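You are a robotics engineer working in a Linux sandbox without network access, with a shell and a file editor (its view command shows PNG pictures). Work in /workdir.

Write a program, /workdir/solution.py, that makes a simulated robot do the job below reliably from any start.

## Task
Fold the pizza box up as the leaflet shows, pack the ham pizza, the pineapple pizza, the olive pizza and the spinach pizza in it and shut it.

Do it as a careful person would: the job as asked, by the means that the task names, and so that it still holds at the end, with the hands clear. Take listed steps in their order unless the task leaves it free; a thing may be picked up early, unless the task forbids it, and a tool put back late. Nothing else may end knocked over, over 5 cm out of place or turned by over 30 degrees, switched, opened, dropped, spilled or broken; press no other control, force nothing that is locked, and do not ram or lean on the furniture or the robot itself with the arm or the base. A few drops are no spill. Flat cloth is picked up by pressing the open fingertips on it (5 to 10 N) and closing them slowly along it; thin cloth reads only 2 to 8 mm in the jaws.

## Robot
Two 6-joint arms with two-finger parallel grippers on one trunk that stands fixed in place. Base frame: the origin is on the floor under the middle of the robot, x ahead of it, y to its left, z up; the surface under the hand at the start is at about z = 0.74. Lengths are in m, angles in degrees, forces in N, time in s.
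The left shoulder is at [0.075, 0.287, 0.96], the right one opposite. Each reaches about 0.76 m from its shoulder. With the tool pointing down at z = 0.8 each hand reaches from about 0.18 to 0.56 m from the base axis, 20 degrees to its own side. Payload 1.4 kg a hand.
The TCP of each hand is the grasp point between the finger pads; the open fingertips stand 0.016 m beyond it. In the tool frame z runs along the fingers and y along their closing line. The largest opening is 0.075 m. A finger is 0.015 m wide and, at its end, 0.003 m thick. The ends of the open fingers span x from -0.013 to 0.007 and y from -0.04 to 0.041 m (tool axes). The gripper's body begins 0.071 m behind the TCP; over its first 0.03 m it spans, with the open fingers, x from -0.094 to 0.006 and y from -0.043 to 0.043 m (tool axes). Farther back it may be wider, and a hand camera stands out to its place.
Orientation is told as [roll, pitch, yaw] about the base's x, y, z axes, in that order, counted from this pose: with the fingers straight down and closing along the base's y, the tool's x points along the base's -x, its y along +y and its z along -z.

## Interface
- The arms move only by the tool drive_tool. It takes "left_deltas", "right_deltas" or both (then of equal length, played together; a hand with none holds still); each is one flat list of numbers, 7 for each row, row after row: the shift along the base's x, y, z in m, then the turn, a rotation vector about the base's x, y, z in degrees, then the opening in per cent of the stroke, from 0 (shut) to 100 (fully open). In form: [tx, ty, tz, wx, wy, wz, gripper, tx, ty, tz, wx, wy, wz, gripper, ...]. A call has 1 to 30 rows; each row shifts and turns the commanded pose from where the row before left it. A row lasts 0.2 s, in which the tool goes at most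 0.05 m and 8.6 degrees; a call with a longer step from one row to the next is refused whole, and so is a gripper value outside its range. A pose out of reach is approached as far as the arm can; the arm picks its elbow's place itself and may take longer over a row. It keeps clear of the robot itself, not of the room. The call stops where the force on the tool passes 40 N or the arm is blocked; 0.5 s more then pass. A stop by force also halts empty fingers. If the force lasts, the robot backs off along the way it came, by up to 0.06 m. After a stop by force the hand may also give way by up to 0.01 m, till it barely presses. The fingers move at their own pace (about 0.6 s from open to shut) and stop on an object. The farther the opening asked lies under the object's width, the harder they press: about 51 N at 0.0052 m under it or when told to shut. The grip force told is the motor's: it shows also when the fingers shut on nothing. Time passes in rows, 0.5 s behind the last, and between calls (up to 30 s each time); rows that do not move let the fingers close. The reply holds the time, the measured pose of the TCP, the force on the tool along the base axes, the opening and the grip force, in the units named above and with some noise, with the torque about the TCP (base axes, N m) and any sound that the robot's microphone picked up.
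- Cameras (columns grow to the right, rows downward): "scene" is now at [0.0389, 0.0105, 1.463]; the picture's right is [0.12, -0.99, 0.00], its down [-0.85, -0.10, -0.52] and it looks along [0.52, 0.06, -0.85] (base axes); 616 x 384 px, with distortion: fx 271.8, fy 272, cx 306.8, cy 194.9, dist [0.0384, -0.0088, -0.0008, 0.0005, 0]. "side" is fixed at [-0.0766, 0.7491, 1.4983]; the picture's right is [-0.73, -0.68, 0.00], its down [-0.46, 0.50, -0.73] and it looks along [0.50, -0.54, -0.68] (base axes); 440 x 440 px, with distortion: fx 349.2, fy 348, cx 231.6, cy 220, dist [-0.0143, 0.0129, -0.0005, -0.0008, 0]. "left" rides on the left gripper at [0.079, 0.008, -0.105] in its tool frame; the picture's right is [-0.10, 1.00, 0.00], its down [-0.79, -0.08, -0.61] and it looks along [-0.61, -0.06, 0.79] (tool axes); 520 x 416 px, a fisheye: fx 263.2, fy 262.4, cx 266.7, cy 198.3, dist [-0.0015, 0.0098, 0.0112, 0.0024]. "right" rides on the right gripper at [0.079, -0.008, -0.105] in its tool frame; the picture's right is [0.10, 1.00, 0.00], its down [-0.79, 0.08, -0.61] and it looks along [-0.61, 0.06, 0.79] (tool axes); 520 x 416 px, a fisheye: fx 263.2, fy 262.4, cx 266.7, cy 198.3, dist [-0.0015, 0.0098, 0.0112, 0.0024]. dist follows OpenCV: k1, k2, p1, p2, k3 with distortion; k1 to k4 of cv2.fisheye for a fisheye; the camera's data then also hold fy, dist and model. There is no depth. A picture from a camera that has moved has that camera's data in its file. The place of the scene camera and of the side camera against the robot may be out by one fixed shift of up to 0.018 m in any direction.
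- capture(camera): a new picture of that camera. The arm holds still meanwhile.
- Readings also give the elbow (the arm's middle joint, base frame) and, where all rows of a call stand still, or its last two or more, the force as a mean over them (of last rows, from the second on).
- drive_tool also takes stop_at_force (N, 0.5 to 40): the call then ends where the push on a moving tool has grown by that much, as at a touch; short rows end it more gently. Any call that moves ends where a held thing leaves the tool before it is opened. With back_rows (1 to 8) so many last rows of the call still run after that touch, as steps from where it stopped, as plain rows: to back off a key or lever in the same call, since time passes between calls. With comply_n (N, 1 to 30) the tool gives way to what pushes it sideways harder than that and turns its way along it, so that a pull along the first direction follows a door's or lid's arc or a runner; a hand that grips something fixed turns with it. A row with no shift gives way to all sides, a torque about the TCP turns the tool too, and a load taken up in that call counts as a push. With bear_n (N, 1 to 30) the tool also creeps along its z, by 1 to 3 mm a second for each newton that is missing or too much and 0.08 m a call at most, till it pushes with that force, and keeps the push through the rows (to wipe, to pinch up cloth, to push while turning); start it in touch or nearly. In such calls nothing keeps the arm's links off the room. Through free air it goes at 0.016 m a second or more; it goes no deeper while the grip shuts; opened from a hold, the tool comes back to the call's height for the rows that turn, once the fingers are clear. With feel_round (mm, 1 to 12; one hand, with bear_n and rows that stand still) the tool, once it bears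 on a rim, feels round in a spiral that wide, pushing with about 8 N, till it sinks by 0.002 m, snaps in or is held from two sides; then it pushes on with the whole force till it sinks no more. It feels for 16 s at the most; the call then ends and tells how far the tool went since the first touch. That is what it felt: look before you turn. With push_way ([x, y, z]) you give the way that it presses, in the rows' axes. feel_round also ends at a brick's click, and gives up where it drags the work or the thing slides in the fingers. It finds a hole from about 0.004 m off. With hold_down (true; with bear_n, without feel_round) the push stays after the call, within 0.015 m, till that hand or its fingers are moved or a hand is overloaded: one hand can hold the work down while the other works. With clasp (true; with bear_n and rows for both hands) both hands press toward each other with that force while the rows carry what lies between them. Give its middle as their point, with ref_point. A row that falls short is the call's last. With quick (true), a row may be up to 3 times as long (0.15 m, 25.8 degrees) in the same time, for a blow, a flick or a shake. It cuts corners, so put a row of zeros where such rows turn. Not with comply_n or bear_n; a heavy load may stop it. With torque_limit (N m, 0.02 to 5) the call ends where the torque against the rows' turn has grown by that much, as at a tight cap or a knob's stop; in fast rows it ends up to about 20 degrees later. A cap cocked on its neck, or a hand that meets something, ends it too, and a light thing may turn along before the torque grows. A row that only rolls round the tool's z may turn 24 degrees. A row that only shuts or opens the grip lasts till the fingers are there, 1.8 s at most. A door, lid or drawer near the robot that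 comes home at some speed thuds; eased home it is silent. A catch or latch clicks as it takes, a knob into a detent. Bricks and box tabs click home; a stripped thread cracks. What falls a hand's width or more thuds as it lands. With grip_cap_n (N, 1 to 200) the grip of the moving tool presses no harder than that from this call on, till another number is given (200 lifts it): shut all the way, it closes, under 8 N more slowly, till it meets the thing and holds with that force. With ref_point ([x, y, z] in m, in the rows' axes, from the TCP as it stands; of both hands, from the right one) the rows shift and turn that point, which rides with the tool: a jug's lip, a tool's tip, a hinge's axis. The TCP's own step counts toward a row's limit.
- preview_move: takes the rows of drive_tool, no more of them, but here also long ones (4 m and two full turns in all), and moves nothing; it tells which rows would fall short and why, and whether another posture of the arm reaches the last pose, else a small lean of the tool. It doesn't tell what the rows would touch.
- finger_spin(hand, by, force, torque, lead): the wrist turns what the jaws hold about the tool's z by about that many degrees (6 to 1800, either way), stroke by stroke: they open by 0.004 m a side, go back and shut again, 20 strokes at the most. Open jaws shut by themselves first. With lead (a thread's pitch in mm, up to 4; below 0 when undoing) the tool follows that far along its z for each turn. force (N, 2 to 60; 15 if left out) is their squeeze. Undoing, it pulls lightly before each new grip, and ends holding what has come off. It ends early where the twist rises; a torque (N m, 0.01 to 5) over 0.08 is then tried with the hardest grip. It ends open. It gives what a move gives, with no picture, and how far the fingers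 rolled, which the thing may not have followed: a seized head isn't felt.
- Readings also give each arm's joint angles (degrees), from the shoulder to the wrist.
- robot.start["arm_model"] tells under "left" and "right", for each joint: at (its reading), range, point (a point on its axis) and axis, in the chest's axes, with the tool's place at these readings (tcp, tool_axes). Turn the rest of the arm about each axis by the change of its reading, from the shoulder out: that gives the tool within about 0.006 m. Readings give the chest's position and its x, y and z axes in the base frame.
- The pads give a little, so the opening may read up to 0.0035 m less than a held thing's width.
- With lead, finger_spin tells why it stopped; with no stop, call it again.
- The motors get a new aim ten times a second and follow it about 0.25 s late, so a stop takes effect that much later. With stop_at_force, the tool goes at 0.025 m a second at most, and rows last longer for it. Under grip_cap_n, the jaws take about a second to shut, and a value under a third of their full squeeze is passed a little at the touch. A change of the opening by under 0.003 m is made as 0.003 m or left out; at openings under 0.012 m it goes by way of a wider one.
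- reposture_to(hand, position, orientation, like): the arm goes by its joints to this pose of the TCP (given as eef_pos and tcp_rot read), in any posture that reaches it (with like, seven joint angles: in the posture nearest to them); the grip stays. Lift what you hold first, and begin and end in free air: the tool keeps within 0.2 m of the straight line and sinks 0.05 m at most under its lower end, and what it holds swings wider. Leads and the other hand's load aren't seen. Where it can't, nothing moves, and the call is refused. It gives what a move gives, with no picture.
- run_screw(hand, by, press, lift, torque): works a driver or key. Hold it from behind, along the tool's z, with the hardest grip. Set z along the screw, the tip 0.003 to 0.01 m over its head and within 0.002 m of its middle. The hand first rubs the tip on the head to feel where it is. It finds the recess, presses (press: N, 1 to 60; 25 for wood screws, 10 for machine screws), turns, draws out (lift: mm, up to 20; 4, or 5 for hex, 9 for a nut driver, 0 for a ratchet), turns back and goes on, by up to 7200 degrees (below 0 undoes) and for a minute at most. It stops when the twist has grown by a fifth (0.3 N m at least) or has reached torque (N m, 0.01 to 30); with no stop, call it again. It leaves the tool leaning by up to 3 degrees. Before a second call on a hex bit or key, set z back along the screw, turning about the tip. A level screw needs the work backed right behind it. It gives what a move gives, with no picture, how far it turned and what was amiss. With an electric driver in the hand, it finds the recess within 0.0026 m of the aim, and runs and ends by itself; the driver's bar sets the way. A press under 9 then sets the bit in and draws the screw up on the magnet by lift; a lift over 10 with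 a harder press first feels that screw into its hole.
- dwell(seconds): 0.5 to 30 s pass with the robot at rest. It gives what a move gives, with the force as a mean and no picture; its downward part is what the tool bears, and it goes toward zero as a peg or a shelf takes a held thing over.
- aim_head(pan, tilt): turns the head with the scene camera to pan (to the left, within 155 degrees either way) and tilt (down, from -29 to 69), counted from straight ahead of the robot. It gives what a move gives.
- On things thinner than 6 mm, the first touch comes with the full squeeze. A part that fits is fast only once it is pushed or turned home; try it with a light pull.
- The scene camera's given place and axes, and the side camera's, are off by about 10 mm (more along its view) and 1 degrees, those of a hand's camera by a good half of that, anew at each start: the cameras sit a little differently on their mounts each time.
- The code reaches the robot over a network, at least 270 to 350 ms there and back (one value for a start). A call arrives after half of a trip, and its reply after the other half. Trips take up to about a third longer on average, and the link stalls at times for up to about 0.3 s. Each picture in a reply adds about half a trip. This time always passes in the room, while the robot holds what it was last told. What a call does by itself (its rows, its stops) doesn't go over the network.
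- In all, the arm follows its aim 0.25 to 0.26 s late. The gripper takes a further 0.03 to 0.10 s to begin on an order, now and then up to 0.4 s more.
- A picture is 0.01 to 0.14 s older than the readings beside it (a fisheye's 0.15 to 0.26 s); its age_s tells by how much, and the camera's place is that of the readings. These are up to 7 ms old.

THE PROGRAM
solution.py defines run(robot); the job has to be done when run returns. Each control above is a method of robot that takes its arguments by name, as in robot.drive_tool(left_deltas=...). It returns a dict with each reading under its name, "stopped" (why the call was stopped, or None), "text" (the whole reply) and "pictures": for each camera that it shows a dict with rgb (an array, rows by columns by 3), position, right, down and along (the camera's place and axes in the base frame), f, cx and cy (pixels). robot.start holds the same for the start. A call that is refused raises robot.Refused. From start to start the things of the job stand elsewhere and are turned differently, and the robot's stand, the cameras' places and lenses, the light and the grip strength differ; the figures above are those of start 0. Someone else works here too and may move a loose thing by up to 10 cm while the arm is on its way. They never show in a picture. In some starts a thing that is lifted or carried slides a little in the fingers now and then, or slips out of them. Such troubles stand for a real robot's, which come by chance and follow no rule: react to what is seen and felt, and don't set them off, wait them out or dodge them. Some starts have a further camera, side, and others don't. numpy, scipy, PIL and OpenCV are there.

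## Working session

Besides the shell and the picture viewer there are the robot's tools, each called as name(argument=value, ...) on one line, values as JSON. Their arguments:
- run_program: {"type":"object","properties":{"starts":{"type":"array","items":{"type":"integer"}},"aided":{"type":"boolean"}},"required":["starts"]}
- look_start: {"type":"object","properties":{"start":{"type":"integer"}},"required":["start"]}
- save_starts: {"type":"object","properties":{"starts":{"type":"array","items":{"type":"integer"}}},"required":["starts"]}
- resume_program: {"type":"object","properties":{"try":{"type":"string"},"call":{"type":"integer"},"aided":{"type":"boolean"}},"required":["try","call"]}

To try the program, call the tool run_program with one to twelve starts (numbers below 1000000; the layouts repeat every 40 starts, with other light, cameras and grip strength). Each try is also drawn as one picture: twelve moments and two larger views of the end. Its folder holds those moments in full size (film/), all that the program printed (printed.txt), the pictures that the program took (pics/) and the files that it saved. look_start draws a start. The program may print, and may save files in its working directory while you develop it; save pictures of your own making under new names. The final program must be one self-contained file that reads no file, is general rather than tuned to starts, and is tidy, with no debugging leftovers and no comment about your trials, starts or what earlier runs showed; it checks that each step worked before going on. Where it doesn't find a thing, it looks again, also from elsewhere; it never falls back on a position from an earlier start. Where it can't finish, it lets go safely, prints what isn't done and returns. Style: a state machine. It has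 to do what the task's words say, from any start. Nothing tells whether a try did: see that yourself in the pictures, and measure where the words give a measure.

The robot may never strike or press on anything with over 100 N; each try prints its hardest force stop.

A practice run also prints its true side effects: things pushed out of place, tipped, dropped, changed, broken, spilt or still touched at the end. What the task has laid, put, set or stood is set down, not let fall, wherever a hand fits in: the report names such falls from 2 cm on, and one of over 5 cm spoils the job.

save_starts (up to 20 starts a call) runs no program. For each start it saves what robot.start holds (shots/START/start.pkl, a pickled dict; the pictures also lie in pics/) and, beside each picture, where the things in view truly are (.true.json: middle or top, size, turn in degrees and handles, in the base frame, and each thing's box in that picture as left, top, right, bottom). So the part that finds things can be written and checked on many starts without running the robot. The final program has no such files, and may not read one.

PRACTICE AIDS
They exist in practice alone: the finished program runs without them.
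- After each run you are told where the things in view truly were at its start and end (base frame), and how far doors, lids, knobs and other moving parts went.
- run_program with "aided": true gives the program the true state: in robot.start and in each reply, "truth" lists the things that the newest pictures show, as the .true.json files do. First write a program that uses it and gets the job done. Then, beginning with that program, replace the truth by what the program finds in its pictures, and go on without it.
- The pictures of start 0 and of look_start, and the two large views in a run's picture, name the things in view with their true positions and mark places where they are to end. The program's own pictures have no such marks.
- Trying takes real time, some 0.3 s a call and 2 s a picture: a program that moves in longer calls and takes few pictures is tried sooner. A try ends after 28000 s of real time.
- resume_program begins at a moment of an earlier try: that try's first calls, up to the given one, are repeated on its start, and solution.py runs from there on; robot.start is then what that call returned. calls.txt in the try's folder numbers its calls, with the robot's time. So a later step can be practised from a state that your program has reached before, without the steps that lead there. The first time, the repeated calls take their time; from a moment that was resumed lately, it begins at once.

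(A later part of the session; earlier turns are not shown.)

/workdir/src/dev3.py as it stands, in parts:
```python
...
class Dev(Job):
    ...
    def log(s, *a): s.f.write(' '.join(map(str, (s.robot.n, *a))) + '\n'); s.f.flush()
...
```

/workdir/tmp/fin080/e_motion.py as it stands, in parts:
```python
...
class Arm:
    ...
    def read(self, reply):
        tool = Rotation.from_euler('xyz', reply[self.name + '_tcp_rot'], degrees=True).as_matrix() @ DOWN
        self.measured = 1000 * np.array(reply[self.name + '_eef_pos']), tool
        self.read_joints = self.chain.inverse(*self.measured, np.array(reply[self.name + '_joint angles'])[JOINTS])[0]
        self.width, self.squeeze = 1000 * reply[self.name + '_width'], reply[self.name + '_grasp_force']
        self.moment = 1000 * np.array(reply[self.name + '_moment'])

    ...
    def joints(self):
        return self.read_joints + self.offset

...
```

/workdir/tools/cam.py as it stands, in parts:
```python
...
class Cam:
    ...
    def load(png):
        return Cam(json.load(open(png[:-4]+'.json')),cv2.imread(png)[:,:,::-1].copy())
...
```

```bash
cd /workdir; awk '/ARRANGE LidFlap/{f=1} f' runs/080_start107/dev.txt | grep -v 'CHECKPOINT' | cut -c1-190 | grep -v '^[0-9]* go' | awk '/== LID_EDGES/{g=1} g || /SEE|STROKE|CARRY|ARRANGE/' | head -40
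```

```text
729 ARRANGE LidFlap flap 1 room 15
735 SEE 735 left  sh 0.88 err [ 1.9 -3.2 -1.4] wt-6 iw+6 0.8s
735 STROKE flap 0 1722s
749 SEE 749 left flap sh 0.88 1.00 a=4 err [ 1.5 -4.9 -1. ] wt-6 iw+6 4.5s
749 STROKE flap 5 1749s
763 SEE 763 left flap sh 0.88 0.96 a=20 err [ 1.6 -4.9 -1.1] wt-6 iw+7 5.4s
763 STROKE flap 20 1781s
776 SEE 776 left flap sh 0.87 1.00 a=33 err [ 2.1 -2.6 -1.5] wt-6 iw+6 11.9s
776 STROKE flap 33 1815s
788 SEE 788 left flap sh 0.84 0.86 a=72 err [ 1.8 -3.3 -1.9] wt-7 iw+7 8.6s
794 SEE 794 left right wing sh 0.96 0.94 a=98 err [-0.3 -5.  -1.6] wt-7 iw+7 0.7s
794 == LID_EDGES 1871s [174 56 23] lw=101 rw=100 flap=72
795 CARRY [320.  40.  20.] [45. 94. 28.]
798 SEE 798 left  sh 0.85 err [-1.7 -8.  -1.5] rbe+4 wt-7 iw+7 0.2s
799 !! ed as far as the arm can: row 5 (row 5: the arm would meet the robot's body; short by 0.012 m and 0.0 degrees)
799 PRINT Setback in raising the back wall: the left hand falls short
799 SETBACK ls=90 rs=90 lfe=90 rfe=90 lbe=93 rbe=78 fw=89 wt=93 iw=86 lw=101 rw=100 flap=72
800 do L[95 66 183] e[3 -8 -1] F[4 -3 2] w60/0 |  
804 SEE 804 scene  sh 0.91 err [ 0.8 -5.5 -1.4] wt-7 iw+7 0.2s
805 CARRY [320.  40.  20.] [45. 94. 28.]
808 SEE 808 left  sh 0.90 err [-2.6 -8.  -1.4] rbe+4 wt-7 iw+7 0.2s
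809 !! ed as far as the arm can: row 5 (row 5: the arm would meet the robot's body; short by 0.008 m and 0.0 degrees)
810 !! hed as far as the arm can: row 1 (row 1: the arm would meet the robot's body; short by 0.02 m and 1.0 degrees)
810 PRINT Setback in raising the back wall: the left hand falls short
810 SETBACK ls=90 rs=90 lfe=90 rfe=90 lbe=93 rbe=78 fw=89 wt=93 iw=86 lw=101 rw=100 flap=72
811 do L[94 58 168] e[4 -10 -5] F[4 -3 0] w60/0 |  
815 SEE 815 scene  sh 0.92 err [-0.4 -5.4 -1.4] wt-7 iw+7 0.2s
816 CARRY [320.  40.  20.] [45. 94. 28.]
819 SEE 819 left  sh 0.86 err [-2.4 -7.1 -1.6] wt-7 iw+7 0.2s
820 !! ed as far as the arm can: row 5 (row 5: the arm would meet the robot's body; short by 0.011 m and 0.0 degrees)
820 PRINT Setback in raising the back wall: the left hand falls short
820 SETBACK ls=90 rs=90 lfe=90 rfe=90 lbe=93 rbe=78 fw=89 wt=93 iw=86 lw=101 rw=100 flap=72
821 do L[93 57 181] e[4 -10 -3] F[5 -3 1] w60/0 |  
825 SEE 825 scene  sh 0.92 err [-1.9 -5.8 -1.3] wt-7 iw+7 flap-3 0.2s
826 CARRY [320.  40.  20.] [45. 94. 28.]
829 SEE 829 left  sh 0.88 err [-2.8 -7.5 -1.5] wt-7 iw+7 flap-3 0.2s
830 !! ed as far as the arm can: row 5 (row 5: the arm would meet the robot's body; short by 0.004 m and 0.0 degrees)
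831 !! ed as far as the arm can: row 1 (row 1: the arm would meet the robot's body; short by 0.018 m and 1.0 degrees)
831 PRINT Setback in raising the back wall: the left hand falls short
831 SETBACK ls=90 rs=90 lfe=90 rfe=90 lbe=93 rbe=78 fw=89 wt=93 iw=86 lw=101 rw=100 flap=72
```

```bash
cd /workdir; for s in 71 75 100; do echo "-- $s"; awk '/== PACK/{f=1} f' runs/080_start$s/dev.txt | grep -v 'CHECKPOINT\| go ' | cut -c1-135 | awk '/SEE.*right lid/{c++} c>=2' | head -22; done
```

```text
-- 71
860 SEE 860 right lid FAIL err [ 5.1 -9.1 -1.6] wt+9 iw-6 bw+61 rw+12 flap+26 2.1s
861 do L[-25 -10 69] e[3 0 -1] F[2 -6 -2] w54/0 |  
864 do L[-3 -9 45] e[3 -2 -7] F[1 -2 -3] w75/0 | 317 104 23 
865 do L[-41 -10 240] e[-1 -3 -5] F[3 -5 2] w75/0 |  
871 SEE 868 right back wall sh 0.93 0.88 a=30/0 err [ 7.7 -9.  -1.8] rbe+3 wt+9 iw-6 lw+8 rw+17 flap+6 18.7s
871 PRINT Setback in shutting the lid: the lid does not stay shut
871 SETBACK ls=89 rs=89 lfe=90 rfe=90 lbe=94 rbe=90 fw=90 wt=81 iw=98 bw=29 lid=-3 lw=92 rw=94 flap=59
873 do R[-32 -255 198] e[7 3 -1] F[0 -1 2] w75/0 |  
877 SEE 877 scene back wall sh 0.94 0.97 a=31/4 err [  5.5 -10.8  -1.5] rbe+3 wt+9 iw-6 lid+6 lw+4 rw+11 1.4s
878 ARRANGE Lid  2 room 15
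884 SEE 881 right back wall sh 0.91 0.88 a=31/-1 err [ 8.3 -7.6 -2. ] rbe+3 wt+9 iw-6 lw+9 rw+13 flap+3 22.0s
886 do R[-54 -89 57] e[-1 -1 -2] F[-1 1 -4] w0/46 |  
887 do R[-54 -89 45] e[-1 0 1] F[1 1 -2] w0/46 |  
888 do R[-55 -90 42] e[-2 -2 -2] F[-1 2 -11] w0/46 |  
890 do L[297 -16 87] e[-5 4 -4] F[11 -6 1] w75/0 |  
891 do L[-1 -4 126] e[-5 7 -3] F[-3 4 -3] w75/2 |  lid=51
892 do R[-50 -152 111] e[6 3 0] F[0 -1 2] w0/46 |  
895 SEE 895 right lid sh 0.90 0.80 a=53 err [ 7.  -6.4 -2.1] rbe+3 wt+9 iw-6 bw+57 lw+9 rw+6 flap+13 0.8s
896 do L[-10 -4 114] e[0 4 2] F[-2 3 -5] w75/2 |  lid=58
898 SEE 898 right lid sh 0.93 0.82 a=56 err [ 4.8 -1.2 -1.7] rbe+3 wt+9 iw-6 bw+59 lw+11 flap+25 0.8s
899 !! stopped in row 6 (left hand): the held thing left the tool; the commanded pose is now the 
900 do L[-10 -4 71] e[8 -3 2] F[3 -5 -6] w55/8 | 311 101 24 wt=81 lid=83 flap=123
-- 75
842 SEE 842 right lid FAIL err [-12.4   4.1   0.2] rbe+5 wt+4 bw+52 lw+13 rw+6 2.7s
843 do L[-39 5 70] e[-1 -4 1] F[2 -6 -1] w55/0 |  
846 do L[-30 14 45] e[-2 5 -7] F[1 -3 -2] w75/1 | 349 68 28 
847 do L[-63 6 241] e[4 -8 -4] F[1 -4 3] w75/0 |  
853 SEE 850 right back wall sh 0.93 0.91 a=33/-1 err [-11.4   5.6   0.2] rbe+6 wt+3 bw-4 lw+6 10.6s
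853 PRINT Setback in shutting the lid: the lid does not stay shut
853 SETBACK ls=89 rs=89 lfe=90 rfe=90 lbe=92 rbe=90 fw=89 wt=86 iw=93 bw=38 lw=90 rw=97 flap=75
855 do R[-35 -244 199] e[6 -2 0] F[-1 0 3] w75/0 |  
859 SEE 859 scene back wall sh 0.83 0.83 a=35/3 err [-17.7   4.9   0.1] rbe+5 wt+3 lid+5 lw+6 rw+4 flap+4 2.7s
860 ARRANGE Lid  0 room 30
866 SEE 863 right back wall sh 0.90 0.87 a=32/0 err [-11.8   7.2   0.3] rbe+5 lw+15 rw-4 22.4s
868 do R[-62 -69 59] e[0 0 0] F[1 1 -3] w0/46 |  
869 do R[-63 -69 44] e[-1 0 0] F[1 1 -2] w0/46 |  
870 do R[-62 -70 41] e[0 -2 -3] F[0 1 -11] w0/46 |  
872 do L[298 5 96] e[10 -8 -1] F[8 -5 1] w75/0 | 347 67 28 lid=-3
873 do L[2 25 130] e[-2 17 1] F[-3 5 -4] w75/0 | 337 65 31 lid=43
874 do R[-50 -136 109] e[6 0 -2] F[0 0 4] w0/46 |  
877 SEE 877 right lid sh 0.91 0.87 a=37 err [-19.8   5.9  -0.7] rbe+5 wt+3 bw+57 lid-5 lw+15 rw-7 0.8s
878 do L[-11 26 117] e[11 10 5] F[-3 3 -7] w75/0 | 333 62 31 lid=52
880 SEE 880 right lid sh 0.90 0.80 a=52 err [-17.2   8.2   0.8] rbe+5 wt+3 bw+55 lw+15 rw-9 0.6s
881 !! stopped in row 6 (left hand): the held thing left the tool; the commanded pose is now the 
882 !! stopped in row 5 (left hand): the held thing left the tool; the commanded pose is now the 
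-- 100
981 SEE 981 right lid FAIL err [ 1.4 -0.4 -0.3] ls+4 rbe+6 bw+50 lid+34 lw+4 rw+7 flap+5 2.2s
982 do L[-28 -2 68] e[1 -1 -1] F[1 -6 0] w52/0 |  
985 do L[-15 2 45] e[0 3 -7] F[2 -3 -2] w75/0 | 320 137 30 lbe=94
986 do L[-48 -4 241] e[4 -7 -4] F[0 -2 4] w75/0 |  
992 SEE 989 right back wall sh 0.86 0.85 a=37/-1 err [ 4.7 -0.8 -0.2] ls+5 rbe+8 lw+4 rw+11 flap+4 25.8s
992 PRINT Setback in shutting the lid: the lid does not stay shut
992 SETBACK ls=89 rs=89 lfe=90 rfe=90 lbe=94 rbe=90 fw=89 wt=86 iw=93 bw=40 lw=90 rw=97 flap=68
994 do R[-28 -253 194] e[7 0 -2] F[0 -2 3] w75/0 |  
998 SEE 998 scene back wall sh 0.96 0.96 a=33/2 err [ 1.7 -4.  -0.1] ls+5 lbe+4 rbe+7 bw-5 lid+4 lw+7 rw+10 flap+4 1.9s
999 ARRANGE Lid  0 room 9
1005 SEE 1002 right back wall sh 0.87 0.77 a=35/1 err [ 3.5 -0.2 -0.8] ls+5 lbe+4 rbe+8 bw-3 lw+9 rw+10 flap+9 30.4s
1007 do R[-55 -83 58] e[-2 -2 -1] F[3 1 -2] w0/37 |  
1008 do R[-53 -82 44] e[0 -1 0] F[1 1 -2] w0/36 |  
1009 do R[-51 -83 41] e[2 -2 -3] F[-1 0 -10] w0/36 |  
1011 do L[287 -6 106] e[-1 0 -3] F[10 -7 1] w75/0 |  
1012 do L[1 0 130] e[-1 2 1] F[-3 6 -1] w75/0 |  lid=48
1013 do R[-50 -146 108] e[4 3 -3] F[-1 -1 2] w0/37 |  
1016 SEE 1016 right lid sh 0.90 0.89 a=45 err [ 1.1  4.  -1. ] ls+5 lbe+4 rbe+8 bw+53 lw+10 flap+9 0.9s
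1017 do L[-11 1 113] e[-3 -1 1] F[-3 6 -1] w75/0 | 318 137 30 lid=58
1019 SEE 1019 right lid sh 0.89 0.78 a=57 err [ 4.9  2.7 -1.3] ls+5 rfe+3 lbe+4 rbe+8 bw+53 lw+12 flap+9 1.0s
1020 !! stopped in row 6 (left hand): the held thing left the tool; the commanded pose is now the 
1021 do L[-27 1 68] e[-2 1 -2] F[2 -6 -1] w53/2 |  lid=83 flap=95
```

```bash
cd /workdir; for s in 71 75 100 70 76 84; do echo "-- $s"; awk '/== PACK/{f=1} f' runs/080_start$s/dev.txt | grep -v 'CHECKPOINT\| R\[' | cut -c1-125 | awk '/ARRANGE Lid/{c++} c>=1' | grep -v 'go L.*\[-[0-9]* -*[0-9]* 2' | head -7; done; grep -n "def drive" -B8 -A3 fin/g_worker.py | head -5; grep -h -m2 'short by' runs/080_start102/printed.txt runs/080_start102/calls.txt | cut -c1-400
```

```text
-- 71
840 ARRANGE Lid  0 room -7
846 SEE 843 right back wall sh 0.90 0.86 a=38/-1 err [  5.1 -10.1  -1.6] wt+9 iw-6 rw+12 flap+9 23.3s
851 go L[270 -8 151] e[-14 11 -6] F[8 -6 1] w75/0 |  flap=61
852 do L[281 -14 107] e[-3 4 -5] F[5 -1 0] w75/0 |  lid=-3 flap=59
853 do L[-12 0 119] e[-13 10 -10] F[-4 5 0] w75/0 |  bw=29
857 SEE 857 right lid FAIL err [ 5.1 -9.1 -1.6] wt+9 iw-6 bw+61 rw+12 flap+26 1.9s
858 do L[-22 -2 103] e[-11 7 -9] F[-3 5 0] w75/0 |  
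-- 75
822 ARRANGE Lid  2 room 33
826 go L[-82 13 198] e[0 0 -7] F[1 -6 2] w75/0 |  
828 SEE 825 right back wall sh 0.91 0.88 a=37/-1 err [-12.4   4.1   1.2] rbe+5 wt+3 lw+13 rw+6 23.9s
833 go L[270 16 144] e[-5 1 -11] F[-9 8 -1] w75/0 |  
834 do L[273 14 105] e[-1 -1 -5] F[11 -7 2] w75/0 |  
835 do L[-17 16 121] e[-7 7 -8] F[-4 6 0] w75/0 |  
839 SEE 839 right lid FAIL err [-12.4   4.1   0.2] rbe+5 wt+4 bw+52 lw+13 rw+6 0.8s
-- 100
961 ARRANGE Lid  0 room 19
967 SEE 964 right back wall sh 0.91 0.85 a=51/6 err [ 4.7 -0.9  0.5] ls+4 rbe+6 bw+12 lid+7 lw+4 rw+4 flap+5 26.0s
972 go L[230 1 203] e[-3 2 -4] F[-8 7 -3] w75/0 |  
973 do L[230 -1 158] e[-3 0 -5] F[9 -6 3] w75/0 |  
974 do L[-4 -2 129] e[-7 2 0] F[-3 5 0] w75/0 |  wt=86
978 SEE 978 right lid sh 0.82 0.60 a=33 err [ 1.4 -0.4 -0.3] ls+4 rbe+6 bw+51 lid+34 lw+4 rw+7 flap+5 2.4s
979 do L[-17 -1 111] e[-5 0 -1] F[-3 6 0] w75/0 |  
-- 70
841 ARRANGE Lid  2 room 15
847 SEE 844 right back wall sh 0.92 0.87 a=36/1 err [-4.7  1.5 -0.6] rbe+4 lw+15 flap+5 24.5s
852 go L[275 -2 161] e[-1 -2 1] F[-8 6 -2] w75/0 |  
853 do L[278 -2 115] e[2 -2 0] F[10 -5 1] w75/0 |  
854 do L[-9 11 124] e[-4 8 -4] F[-3 5 -1] w75/0 |  lid=51
858 SEE 858 right lid sh 0.77 0.85 a=48 err [-9.1  6.1  1.4] rbe+4 bw+54 lid-3 lw+16 0.9s
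859 do L[-17 12 113] e[1 2 1] F[-3 5 -2] w75/0 |  lid=58
-- 76
974 ARRANGE Lid  2 room 22
980 SEE 977 right back wall sh 0.93 0.92 a=37/0 err [ 4.1  2.4 -0.5]  18.3s
985 go L[286 -1 169] e[1 1 9] F[-5 2 -2] w74/0 |  
986 do L[287 -1 113] e[2 1 -2] F[12 -5 3] w74/0 |  
987 do L[1 4 130] e[-3 3 1] F[-6 5 -1] w75/0 |  lid=49
991 SEE 991 right lid sh 0.89 0.89 a=49 err [ 2.6  4.9 -0.7] bw+51 lw+6 rw-5 0.9s
992 do L[-11 5 112] e[-3 1 0] F[-3 5 0] w74/0 | 333 142 21 iw=92 lid=59
-- 84
863 ARRANGE Lid  2 room 28
869 SEE 866 right back wall sh 0.93 0.89 a=37/-3 err [-8.2  0.3  0.2] wt+8 iw-5 rw+6 24.2s
874 go L[279 8 144] e[-1 3 -6] F[-8 9 -1] w75/0 |  
875 do L[281 6 102] e[1 0 -4] F[7 -7 2] w75/0 |  
876 do L[-9 9 132] e[-1 5 3] F[-2 5 -1] w75/0 |  lid=50
880 SEE 880 right lid sh 0.83 0.95 a=47 err [-12.6   5.3   1.4] wt+8 iw-5 bw+57 lw+7 0.7s
881 do L[-22 13 114] e[-1 3 2] F[0 1 -4] w75/0 |  lid=60
35-    def send(self, arm, rows, cap):
36-        """One call of drive_tool; gives what stopped it, and how far it fell short."""
37-        reply = self.robot.drive_tool(**{arm.name + '_deltas': rows.ravel().tolist()}, grip_cap_n=float(cap))
38-        for each in self.arms.values():
39-            each.read(reply)
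```

```bash
cd /workdir; for s in 70 71 72 75 76 78 80 84 100 108; do echo "$s: $(awk '/== PACK/{f=1} f' runs/080_start$s/dev.txt | grep 'do L.*w5[0-9]/' | sed 's/^[0-9]* do L\[[^]]*\] //; s/F\[[^]]*\] //; s/|.*lid=/lid=/' | tr '\n' ';' | cut -c1-170) END $(grep 'SEE.*right back wall' runs/080_start$s/dev.txt | tail -1 | grep -o 'sh.*a=[0-9/-]*')"; done; for s in 100 102; do grep -B7 -m1 'PRINT Setback in locking' runs/080_start$s/dev.txt | grep -v PRINT | cut -c1-140; done; grep -B5 -m1 'PRINT Setback in raising' runs/080_start84/dev.txt | cut -c1-120 | grep -v PRINT
```

```text
70: e[-1 3 -1] w54/1 lid=82 flap=101; END sh 0.88 0.84 a=89/89
71: e[3 0 -1] w54/0 |  ;e[8 -3 2] w55/8 lid=83 flap=123;e[2 5 0] w55/0 lid=85 flap=92; END sh 0.88 0.81 a=90/88
72: e[0 2 0] w52/0 lid=85 flap=94; END sh 0.90 0.84 a=90/89
75: e[-1 -4 1] w55/0 |  ;e[38 -3 43] w54/28 lid=60 flap=96;e[9 -3 16] w55/17 lid=67 flap=138;e[-2 6 0] w54/2 lid=84 flap=108; END sh 0.89 0.76 a=91/88
76: e[0 1 -3] w54/0 lid=86 flap=93; END sh 0.93 0.88 a=89/88
78: e[1 2 1] w52/0 lid=85 flap=91; END sh 0.88 0.84 a=91/87
80: e[3 1 0] w55/0 lid=86 flap=94; END sh 0.86 0.75 a=90/90
84: e[1 5 2] w52/0 lid=85 flap=92; END sh 0.84 0.74 a=90/89
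100: e[1 -1 -1] w52/0 |  ;e[-2 1 -2] w53/2 lid=83 flap=95; END sh 0.82 0.78 a=92/87
108: e[1 5 -1] w54/0 lid=83 flap=95; END sh 0.90 0.87 a=90/89
492 !! stopped in row 1 (left hand): the held thing left the tool; the commanded pose is now the 
495 do L[-91 41 16] e[1 1 -6] F[-3 -1 -4] w20/4 |  ls=87 rs=87 wt=34 iw=125
496 !! stopped in row 4 (left hand): the held thing left the tool; the commanded pose is now the 
497 !! stopped in row 3 (right hand): the arm was blocked (hand on something outside); the comman
499 do L[-90 42 16] e[1 1 -2] F[8 1 -8] w15/5 |  wt=47 iw=123
500 !! stopped in row 3 (left hand): the force on the tool passed its limit at 40 N (the readings
501 !! stopped in row 3 (right hand): the arm was blocked (hand on something outside); the comman
528 do L[-73 33 30] e[3 0 1] F[4 -1 6] w42/2 |  iw=88
529 do L[-73 33 29] e[2 -1 1] F[3 0 2] w37/1 |  wt=7 iw=101
530 !! stopped in row 5 (left hand): the held thing left the tool; the commanded pose is now the 
532 do L[-73 33 29] e[1 0 2] F[5 -1 -9] w30/2 |  wt=11 iw=115
533 !! stopped in row 4 (left hand): the held thing left the tool; the commanded pose is now the 
534 !! stopped in row 3 (right hand): the arm was blocked (hand on something outside); the comman
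535 !! stopped in row 3 (right hand): the arm was blocked (hand on something outside); the comman
734 ARRANGE BackWall  0 room 23
735 go L[57 19 195] e[-5 1 0] F[-4 7 -2] w75/0 |  iw=99
737 SEE 737 left back wall sh 0.94 0.91 a=0 err [-5.8  2.9  0.6] wt+6 iw-5 lw+7 rw+5 0.2s
738 go R[-57 -86 73] e[-2 -4 -9] F[1 1 -2] w0/45 |  
739 !! stopped in row 5 (right hand): the force on the tool passed its limit at 40 N (the reading
```

```bash
cd /workdir; for s in 70 71 72 75 76 78 80 84 100 102 107 108; do echo "$s: $(grep -h STROKE runs/080_start$s/dev.txt | awk '{n=$3; a=$4; if ($4 ~ /[a-z]/ && $4 !~ /^[0-9-]/) {n=substr($3,1,1) substr($4,1,1); a=$5}; if(n!=o){printf " %s:", n; o=n}; printf "%d,", a}')"; done; awk '/== LOCK/{f=1} f' runs/080_start100/dev.txt | grep -v 'CHECKPOINT\| go ' | cut -c1-115 | awk '/STROKE/{c++} c>=2 && c<=3' | head -24
```

```text
70:  ls:-1,12,30,50, rs:1,14,22,39, iw:0,10,19,32,48, fw:0,14,22, lw:2,18,41,94, rw:3,10,0,28,82, flap:1,15,28,
71:  ls:0,11,30, rs:0,13,24,38, iw:0,12,14,26,28, fw:0,1,15,29, lw:4,8,10,33,87, rw:2,8,14,30,83, flap:1,18,
72:  ls:-1,14,33, rs:1,18,37, iw:0,8,14,26,33, fw:0,17,29, lw:2,4,10,35,81, rw:3,24,45,92, flap:1,18,43,
75:  ls:-1,12,33, rs:0,12,19,31, iw:-2,8,9,20,26,37, fw:1,11,27, lw:3,19,42,80, rw:3,17,34,80, flap:1,9,23,23,
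76:  ls:0,3,14,33, rs:1,6,16,24,34, iw:-2,4,8,10,24,30, fw:1,17, lw:2,2,2,2,4,7,10,0,25,83, rw:3,4,13,28,78, flap:0,5,26,41,
78:  ls:-1,16,39, rs:0,15,28, iw:-1,-1,5,8,13,20,28, fw:0,1,15,32, lw:2,1,7,7,31,84, rw:3,5,18,29,80, flap:-1,24,65,
80:  ls:-1,15,38, rs:1,14,38, iw:-1,8,13,23,25,41, fw:1,13,31, lw:2,8,24,81, rw:2,15,40,95, flap:2,20,41,
84:  ls:-1,9,29, rs:0,4,14,25,37, iw:0,7,12,19,34, fw:-1,13,23, lw:3,8,23,81, rw:2,6,19,48,93, flap:0,15,43,
100:  ls:-1,13,40, rs:0,16,27, iw:-1,7,14,21,33, fw:1,17,29, lw:2,1,1,4,4,5,6,24,83, rw:6,18,41,94, flap:-2,19,
102:  ls:0,0,0,1,15,33, rs:0,12,27, iw:0,8,15,18,31, fw:1,12,28, lw:3,15,42,96, rw:2,3,3,4,4,3,4,23,50, flap:2,11,32,
107:  ls:-1,1,15,31, rs:1,5,14,20,30, iw:0,7,12,23,27,31,42, fw:1,16, lw:3,2,5,12,39,95, rw:2,12,32,93, flap:0,5,20,33,
108:  ls:-1,3,19,33, rs:0,16,27,47, iw:-1,6,7,15,14,20,22,37, fw:0,16, lw:3,18,40,97, rw:2,13,34,81, flap:0,12,34,
605 STROKE left wing 1 1424s
607 do L[262 71 19] e[-4 1 -3] F[0 2 -2] w73/0 |  
608 do L[264 71 9] e[-2 1 1] F[0 1 -3] w73/0 |  
609 do L[264 91 4] e[-1 4 5] F[8 -6 -8] w73/1 |  
610 do L[259 92 1] e[-7 5 -2] F[-2 -4 -24] w73/1 |  
610 LEVEL 2.4 0.49
611 do L[262 85 2] e[-4 8 -1] F[2 -9 -24] w58/7 | 283 149 42 
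612 do L[263 65 4] e[-3 -2 1] F[4 -5 -21] w40/0 |  
613 do L[275 57 94] e[9 -4 4] F[1 0 2] w75/0 |  
619 SEE 619 left left wing sh 0.94 1.00 a=1 err [ 4.1  2.8 -0.7]  2.4s
619 STROKE left wing 1 1451s
621 do L[260 68 20] e[-6 -1 -3] F[0 1 -3] w75/0 |  
622 do L[263 68 9] e[-3 -1 1] F[0 2 -2] w75/0 |  
623 do L[265 88 4] e[-1 3 5] F[8 -4 -6] w71/0 |  
624 do L[262 88 1] e[-4 4 -1] F[1 -3 -25] w71/0 |  
624 LEVEL 2.4 0.75
625 do L[262 86 1] e[-3 8 -1] F[4 -7 -22] w58/10 | 281 152 42 
626 do L[264 66 4] e[-2 -2 1] F[3 -6 -20] w42/0 |  lw=4
627 do L[279 60 94] e[14 -3 4] F[1 0 3] w73/0 |  
633 SEE 633 left left wing sh 0.95 1.00 a=3 err [ 4.6  2.7 -0.2]  1.0s
```

```bash
cd /workdir; python3 - <<'EOF'
import glob,pickle,re
n=0
for f in sorted(glob.glob('runs/*/log.pkl'))[::-1]:
    b=open(f,'rb').read()
    for m in re.finditer(rb'[^\n]*short by[^\n]*\n[^\n]*',b):
        print(f,m.group(0)[-420:]); n+=1; break
    if n>=3: break
EOF
python3 - <<'EOF'
import pickle,numpy as np
np.set_printoptions(precision=1,suppress=True,linewidth=200)
J=pickle.load(open('/workdir/runs/080_start102/joints.pkl','rb'))
for j in J:
    if 1036<=j['n']<=1043 and j['h']=='left': print(j['n'],'sent',j['sent'],'read',j['read'],j['rows'])
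EOF
grep -c "short by" runs/080_*/dev.txt | sed 's/runs.080_start//; s/.dev.txt//' | tr '\n' ' '; grep -h -A1 "short by" runs/080_start{71,76,78,100}/dev.txt | cut -c1-150 | head -16
```

```text
runs/063_start0/log.pkl b"right hand out of reach, approached as far as the arm can: row 1 (row 1: the arm would meet the robot's body; short by 0.019 m and 1.0 degrees)\nright joints allow a turn about the tool's z of: [0.0, -90.0]"
runs/062_start0/log.pkl b"right hand out of reach, approached as far as the arm can: row 1 (row 1: the arm would meet the robot's body; short by 0.019 m and 1.0 degrees)\nright joints allow a turn about the tool's z of: [0.0, -90.0]"
runs/061_start0/log.pkl b"right hand out of reach, approached as far as the arm can: row 1 (row 1: the arm would meet the robot's body; short by 0.019 m and 1.0 degrees)\nright joints allow a turn about the tool's z of: [0.0, -90.0]"
1036 sent [ 33.9  -7.  138.9  33.8  89.8 -39.1] read [ 32.  -10.4 135.4  27.3 102.4 -42.7] 4
1039 sent [ 37.4  -9.9 142.6  14.5 114.2 -42.7] read [ 37.4  -9.9 142.6  14.4 114.2 -42.7] 14
1041 sent [ 37.4 -18.  125.8  37.  114.5 -42.7] read [ 38.6 -18.3 134.4  45.1  97.9 -38.5] 4
1043 sent [-36.7  -0.5  99.5  84.6  92.8 -37.1] read [-35.2  -1.9  99.3  81.1  88.5 -39.5] 7
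100:0 102:2 107:6 108:0 70:0 71:0 72:0 75:0 76:0 78:0 80:0 84:0 
```

```bash
cd /workdir; grep -E '^ *(1037|1038|1039|1040|1041|1042) ' runs/080_start102/calls.txt | cut -c1-200; grep -E '^ *(798|799|800|808|809|810|811) ' runs/080_start107/calls.txt | cut -c1-160; python3 - <<'EOF'
import pickle,numpy as np,glob,re
np.set_printoptions(precision=1,suppress=True,linewidth=200)
k=0
for r in sorted(glob.glob('/workdir/runs/079_*')):
    T={int(l.split()[0]):l for l in open(r+'/calls.txt') if l.split()[0].isdigit()}
    J={j['n']:j for j in pickle.load(open(r+'/joints.pkl','rb'))}
    for l in open(r+'/dev.txt'):
        if 'short by' in l and k<8:
            n=int(l.split()[0]); k+=1
            nx=[m for m in J if m>n][0]
            print(r[-2:],n,l[l.index('row'):].strip()[:80],'|',T[n][:60].strip(),'|',T[n-1][:22].strip(),'next sent-read',J[nx]['sent']-J[nx]['read'])
EOF
```

```text
1037 2308.1 s drive_tool
1038 2308.3 s capture
1039 2312.0 s drive_tool
1040 2313.1 s drive_tool
1041 2314.8 s drive_tool
1042 2318.5 s drive_tool
798 1881.9 s capture
799 1884.2 s drive_tool
800 1886.9 s drive_tool
808 1907.5 s capture
809 1909.7 s drive_tool
810 1910.8 s drive_tool
811 1913.2 s drive_tool
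58 949 row 2 (row 2: the arm would meet the other arm; short by 0.003 m and 0.0 degrees | 949 2364.9 s drive_tool | 948 2363.6 s drive_too next sent-read [-0.5 -0.1 -0.2  0.  -0.6 -1.1]
58 998 row 3 (row 3: the arm would meet the other arm; short by 0.015 m and 0.0 degrees | 998 2539.2 s drive_tool | 997 2537.8 s drive_too next sent-read [ 0.  0. -0.  0.  0.  0.]
58 999 row 1 (row 1: the arm would meet the other arm; short by 0.005 m and 1.0 degrees | 999 2540.3 s drive_tool | 998 2539.2 s drive_too next sent-read [-0.3  1.1 -2.   1.5 -1.1 -1.2]
58 1021 row 4 (row 4: the arm would meet the other arm; short by 0.006 m and 1.0 degrees | 1021 2647.9 s drive_tool | 1020 2646.1 s drive_to next sent-read [-0.2  0.8 -1.9  1.6 -1.  -0.7]
58 1070 row 3 (row 3: the arm would meet the other arm; short by 0.02 m and 0.0 degrees) | 1070 2829.5 s drive_tool | 1069 2827.9 s drive_to next sent-read [-0.3  0.2  0.1 -0.2 -0.3 -0.9]
58 1071 row 2 (row 2: the arm would meet the other arm; short by 0.021 m and 2.0 degrees | 1071 2830.8 s drive_tool | 1070 2829.5 s drive_to next sent-read [-0.3  0.2  0.1 -0.2 -0.3 -0.9]
64 962 row 2 (row 2: the arm would meet the other arm; short by 0.017 m and 0.0 degrees | 962 2475.4 s drive_tool | 961 2474.2 s drive_too next sent-read [-0.1 -1.  -0.1  1.1 -0.4 -1. ]
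64 963 row 2 (row 2: the arm would meet the other arm; short by 0.018 m and 1.0 degrees | 963 2476.6 s drive_tool | 962 2475.4 s drive_too next sent-read [-0.1 -1.  -0.1  1.1 -0.4 -1. ]
```

```bash
cd /workdir; grep -h 'short by' runs/07[3-8]_*/dev.txt | sed 's/^[0-9]* !! //' | grep -o 'row.*' | sed 's/[0-9.]\+/#/g' | cut -c1-120 | sort | uniq -c | sort -rn | head -6; python3 - <<'EOF'
import glob,pickle,re
n=0; seen=set()
for f in sorted(glob.glob('runs/*/log.pkl'))[::-1]:
    b=open(f,'rb').read()
    for m in re.finditer(rb'[^\n]*\n[^\n]*short by[^\n]*',b):
        t=m.group(0); t=t[t.find(b'\n'):] if len(t)>500 else t
        key=re.sub(rb'[\d.]+',b'#',t)[-150:]
        if key not in seen and n<6: seen.add(key); n+=1; print(f,t[-330:])
EOF
```

```text
    110 row # (row #: the arm would meet the robot's body; short by # m and # degrees)
      4 row # (row #: the arm would meet the other arm; short by # m and # degrees)
      4 row # (row #: joint # at its end (# is at the shoulder); short by # m and # degrees)
      3 row # (row #: the arm can't take that pose from this posture; short by # m and # degrees)
      1 row # (left hand): the force on the tool passed its limit at # N (the readingsed as far as the arm can: row # (row #: th
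runs/063_start0/log.pkl b"right_elbow: [0.1561, -0.084, 1.1111]\nright hand out of reach, approached as far as the arm can: row 1 (row 1: the arm would meet the robot's body; short by 0.019 m and 1.0 degrees)"
runs/063_start0/log.pkl b"Y\x80\x00\x00\x00\x00\x00G@<\x80\x00\x00\x00\x00\x00e\x8c\x0bright_elbow\x94]\x94(G?\xc3\xfb\x15\xb5s\xea\xb3G\xbf\xb5\x81\x06$\xdd/\x1bG?\xf1\xc7\x10\xcb)^\x9ee\x8c9right hand out of reach, approached as far as the arm can\x94\x8cTrow 1 (row 1: the arm would meet the robot's body; short by 0.019 m and 1.0 degrees)\x94\x8c/right joints allow a turn about the tool's z of\x94]\x94(G\x00\x00\x00\x00\x00\x00\x00\x00G\xc0V\x80\x00\x00\x00\x00\x00e\x8c\x0echest position\x94]\x94(G\x80\x00\x00\x00\x00\x00\x00\x00G\xbf*6\xe2\xeb\x1cC-G?\xee\xb8Q\xeb\x85\x1e\xb8e\x8c"
runs/063_start0/log.pkl b"X\xf333333G@6\x80\x00\x00\x00\x00\x00e\x8c\x0bright_elbow\x94]\x94(G?\xc2M\xd2\xf1\xa9\xfb\xe7G\xbf\xc4\xbcj~\xf9\xdb#G?\xf2\xed\x91hr\xb0!e\x8c9right hand out of reach, approached as far as the arm can\x94\x8cTrow 1 (row 1: the arm would meet the robot's body; short by 0.008 m and 0.0 degrees)\x94\x8c/right joints allow a turn about the tool's z of\x94]\x94(G\x00\x00\x00\x00\x00\x00\x00\x00G\xc0Y\x00\x00\x00\x00\x00\x00e\x8c\x0echest position\x94]\x94(G\x80\x00\x00\x00\x00\x00\x00\x00G\xbf*6\xe2\xeb\x1cC-G?\xee\xb8Q\xeb\x85\x1e\xb8e\x8c"
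runs/062_start0/log.pkl b"left_elbow: [0.073, 0.276, 1.224]\nleft hand out of reach, approached as far as the arm can: row 2 (row 2: the arm would meet the robot's body; short by 0.013 m and 3.0 degrees)"
runs/062_start0/log.pkl b'$tS\x8fe\x8c\rright_tcp_rot\x94]\x94(G\xbf\xe9\x99\x99\x99\x99\x99\x9aG\xbf\xb9\x99\x99\x99\x99\x99\x9aG@\x12\xcc\xcc\xcc\xcc\xcc\xcde\x8c\x11right_wrist_force\x94]\x94(G\xbf\xf0\x00\x00\x00\x00\x00\x00G?\xec\xcc\xcc\xcc\xcc\xcc\xcdG\xbf\xd3333333e\x8c\x0cright_moment\x94]\x94(G\x00\x00\x00\x00\x00\x00\x00\x00G?\x84z\xe1G\xae\x14{G\xbf\xa4z\xe1G\xae\x14{e\x8c\x0bright_width\x94G\x00\x00\x00\x00\x00\x00\x00\x00\x8c\x11right_grasp_force\x94G@C\xa6fffff\x8c\x12right_joint angles\x94]\x94(G@\x1b\x99\x99\x99\x99\x99\x9aG@+\x99\x99\x99\x99\x99\x9aG\x00\x00\x00\x00\x00\x00\x00\x00G@V\xec\xcc\xcc\xcc\xcc\xcdG@R\xa0\x00\x00\x00\x00\x00G@V\xb333333G@\x01\x99\x99\x99\x99\x99\x9ae\x8c\x0bright_elbow\x94]\x94(G?\xc20U2a|\x1cG\xbf\xd2\x8c\x15L\x98_\x07G?\xf3u%F'
runs/060_start0/log.pkl b'right_elbow: [0.1491, -0.1441, 1.171]\nright hand out of reach, approached as far as the arm can: row 3 (row 3: the arm would meet the other arm; short by 0.025 m and 4.0 degrees)'
```

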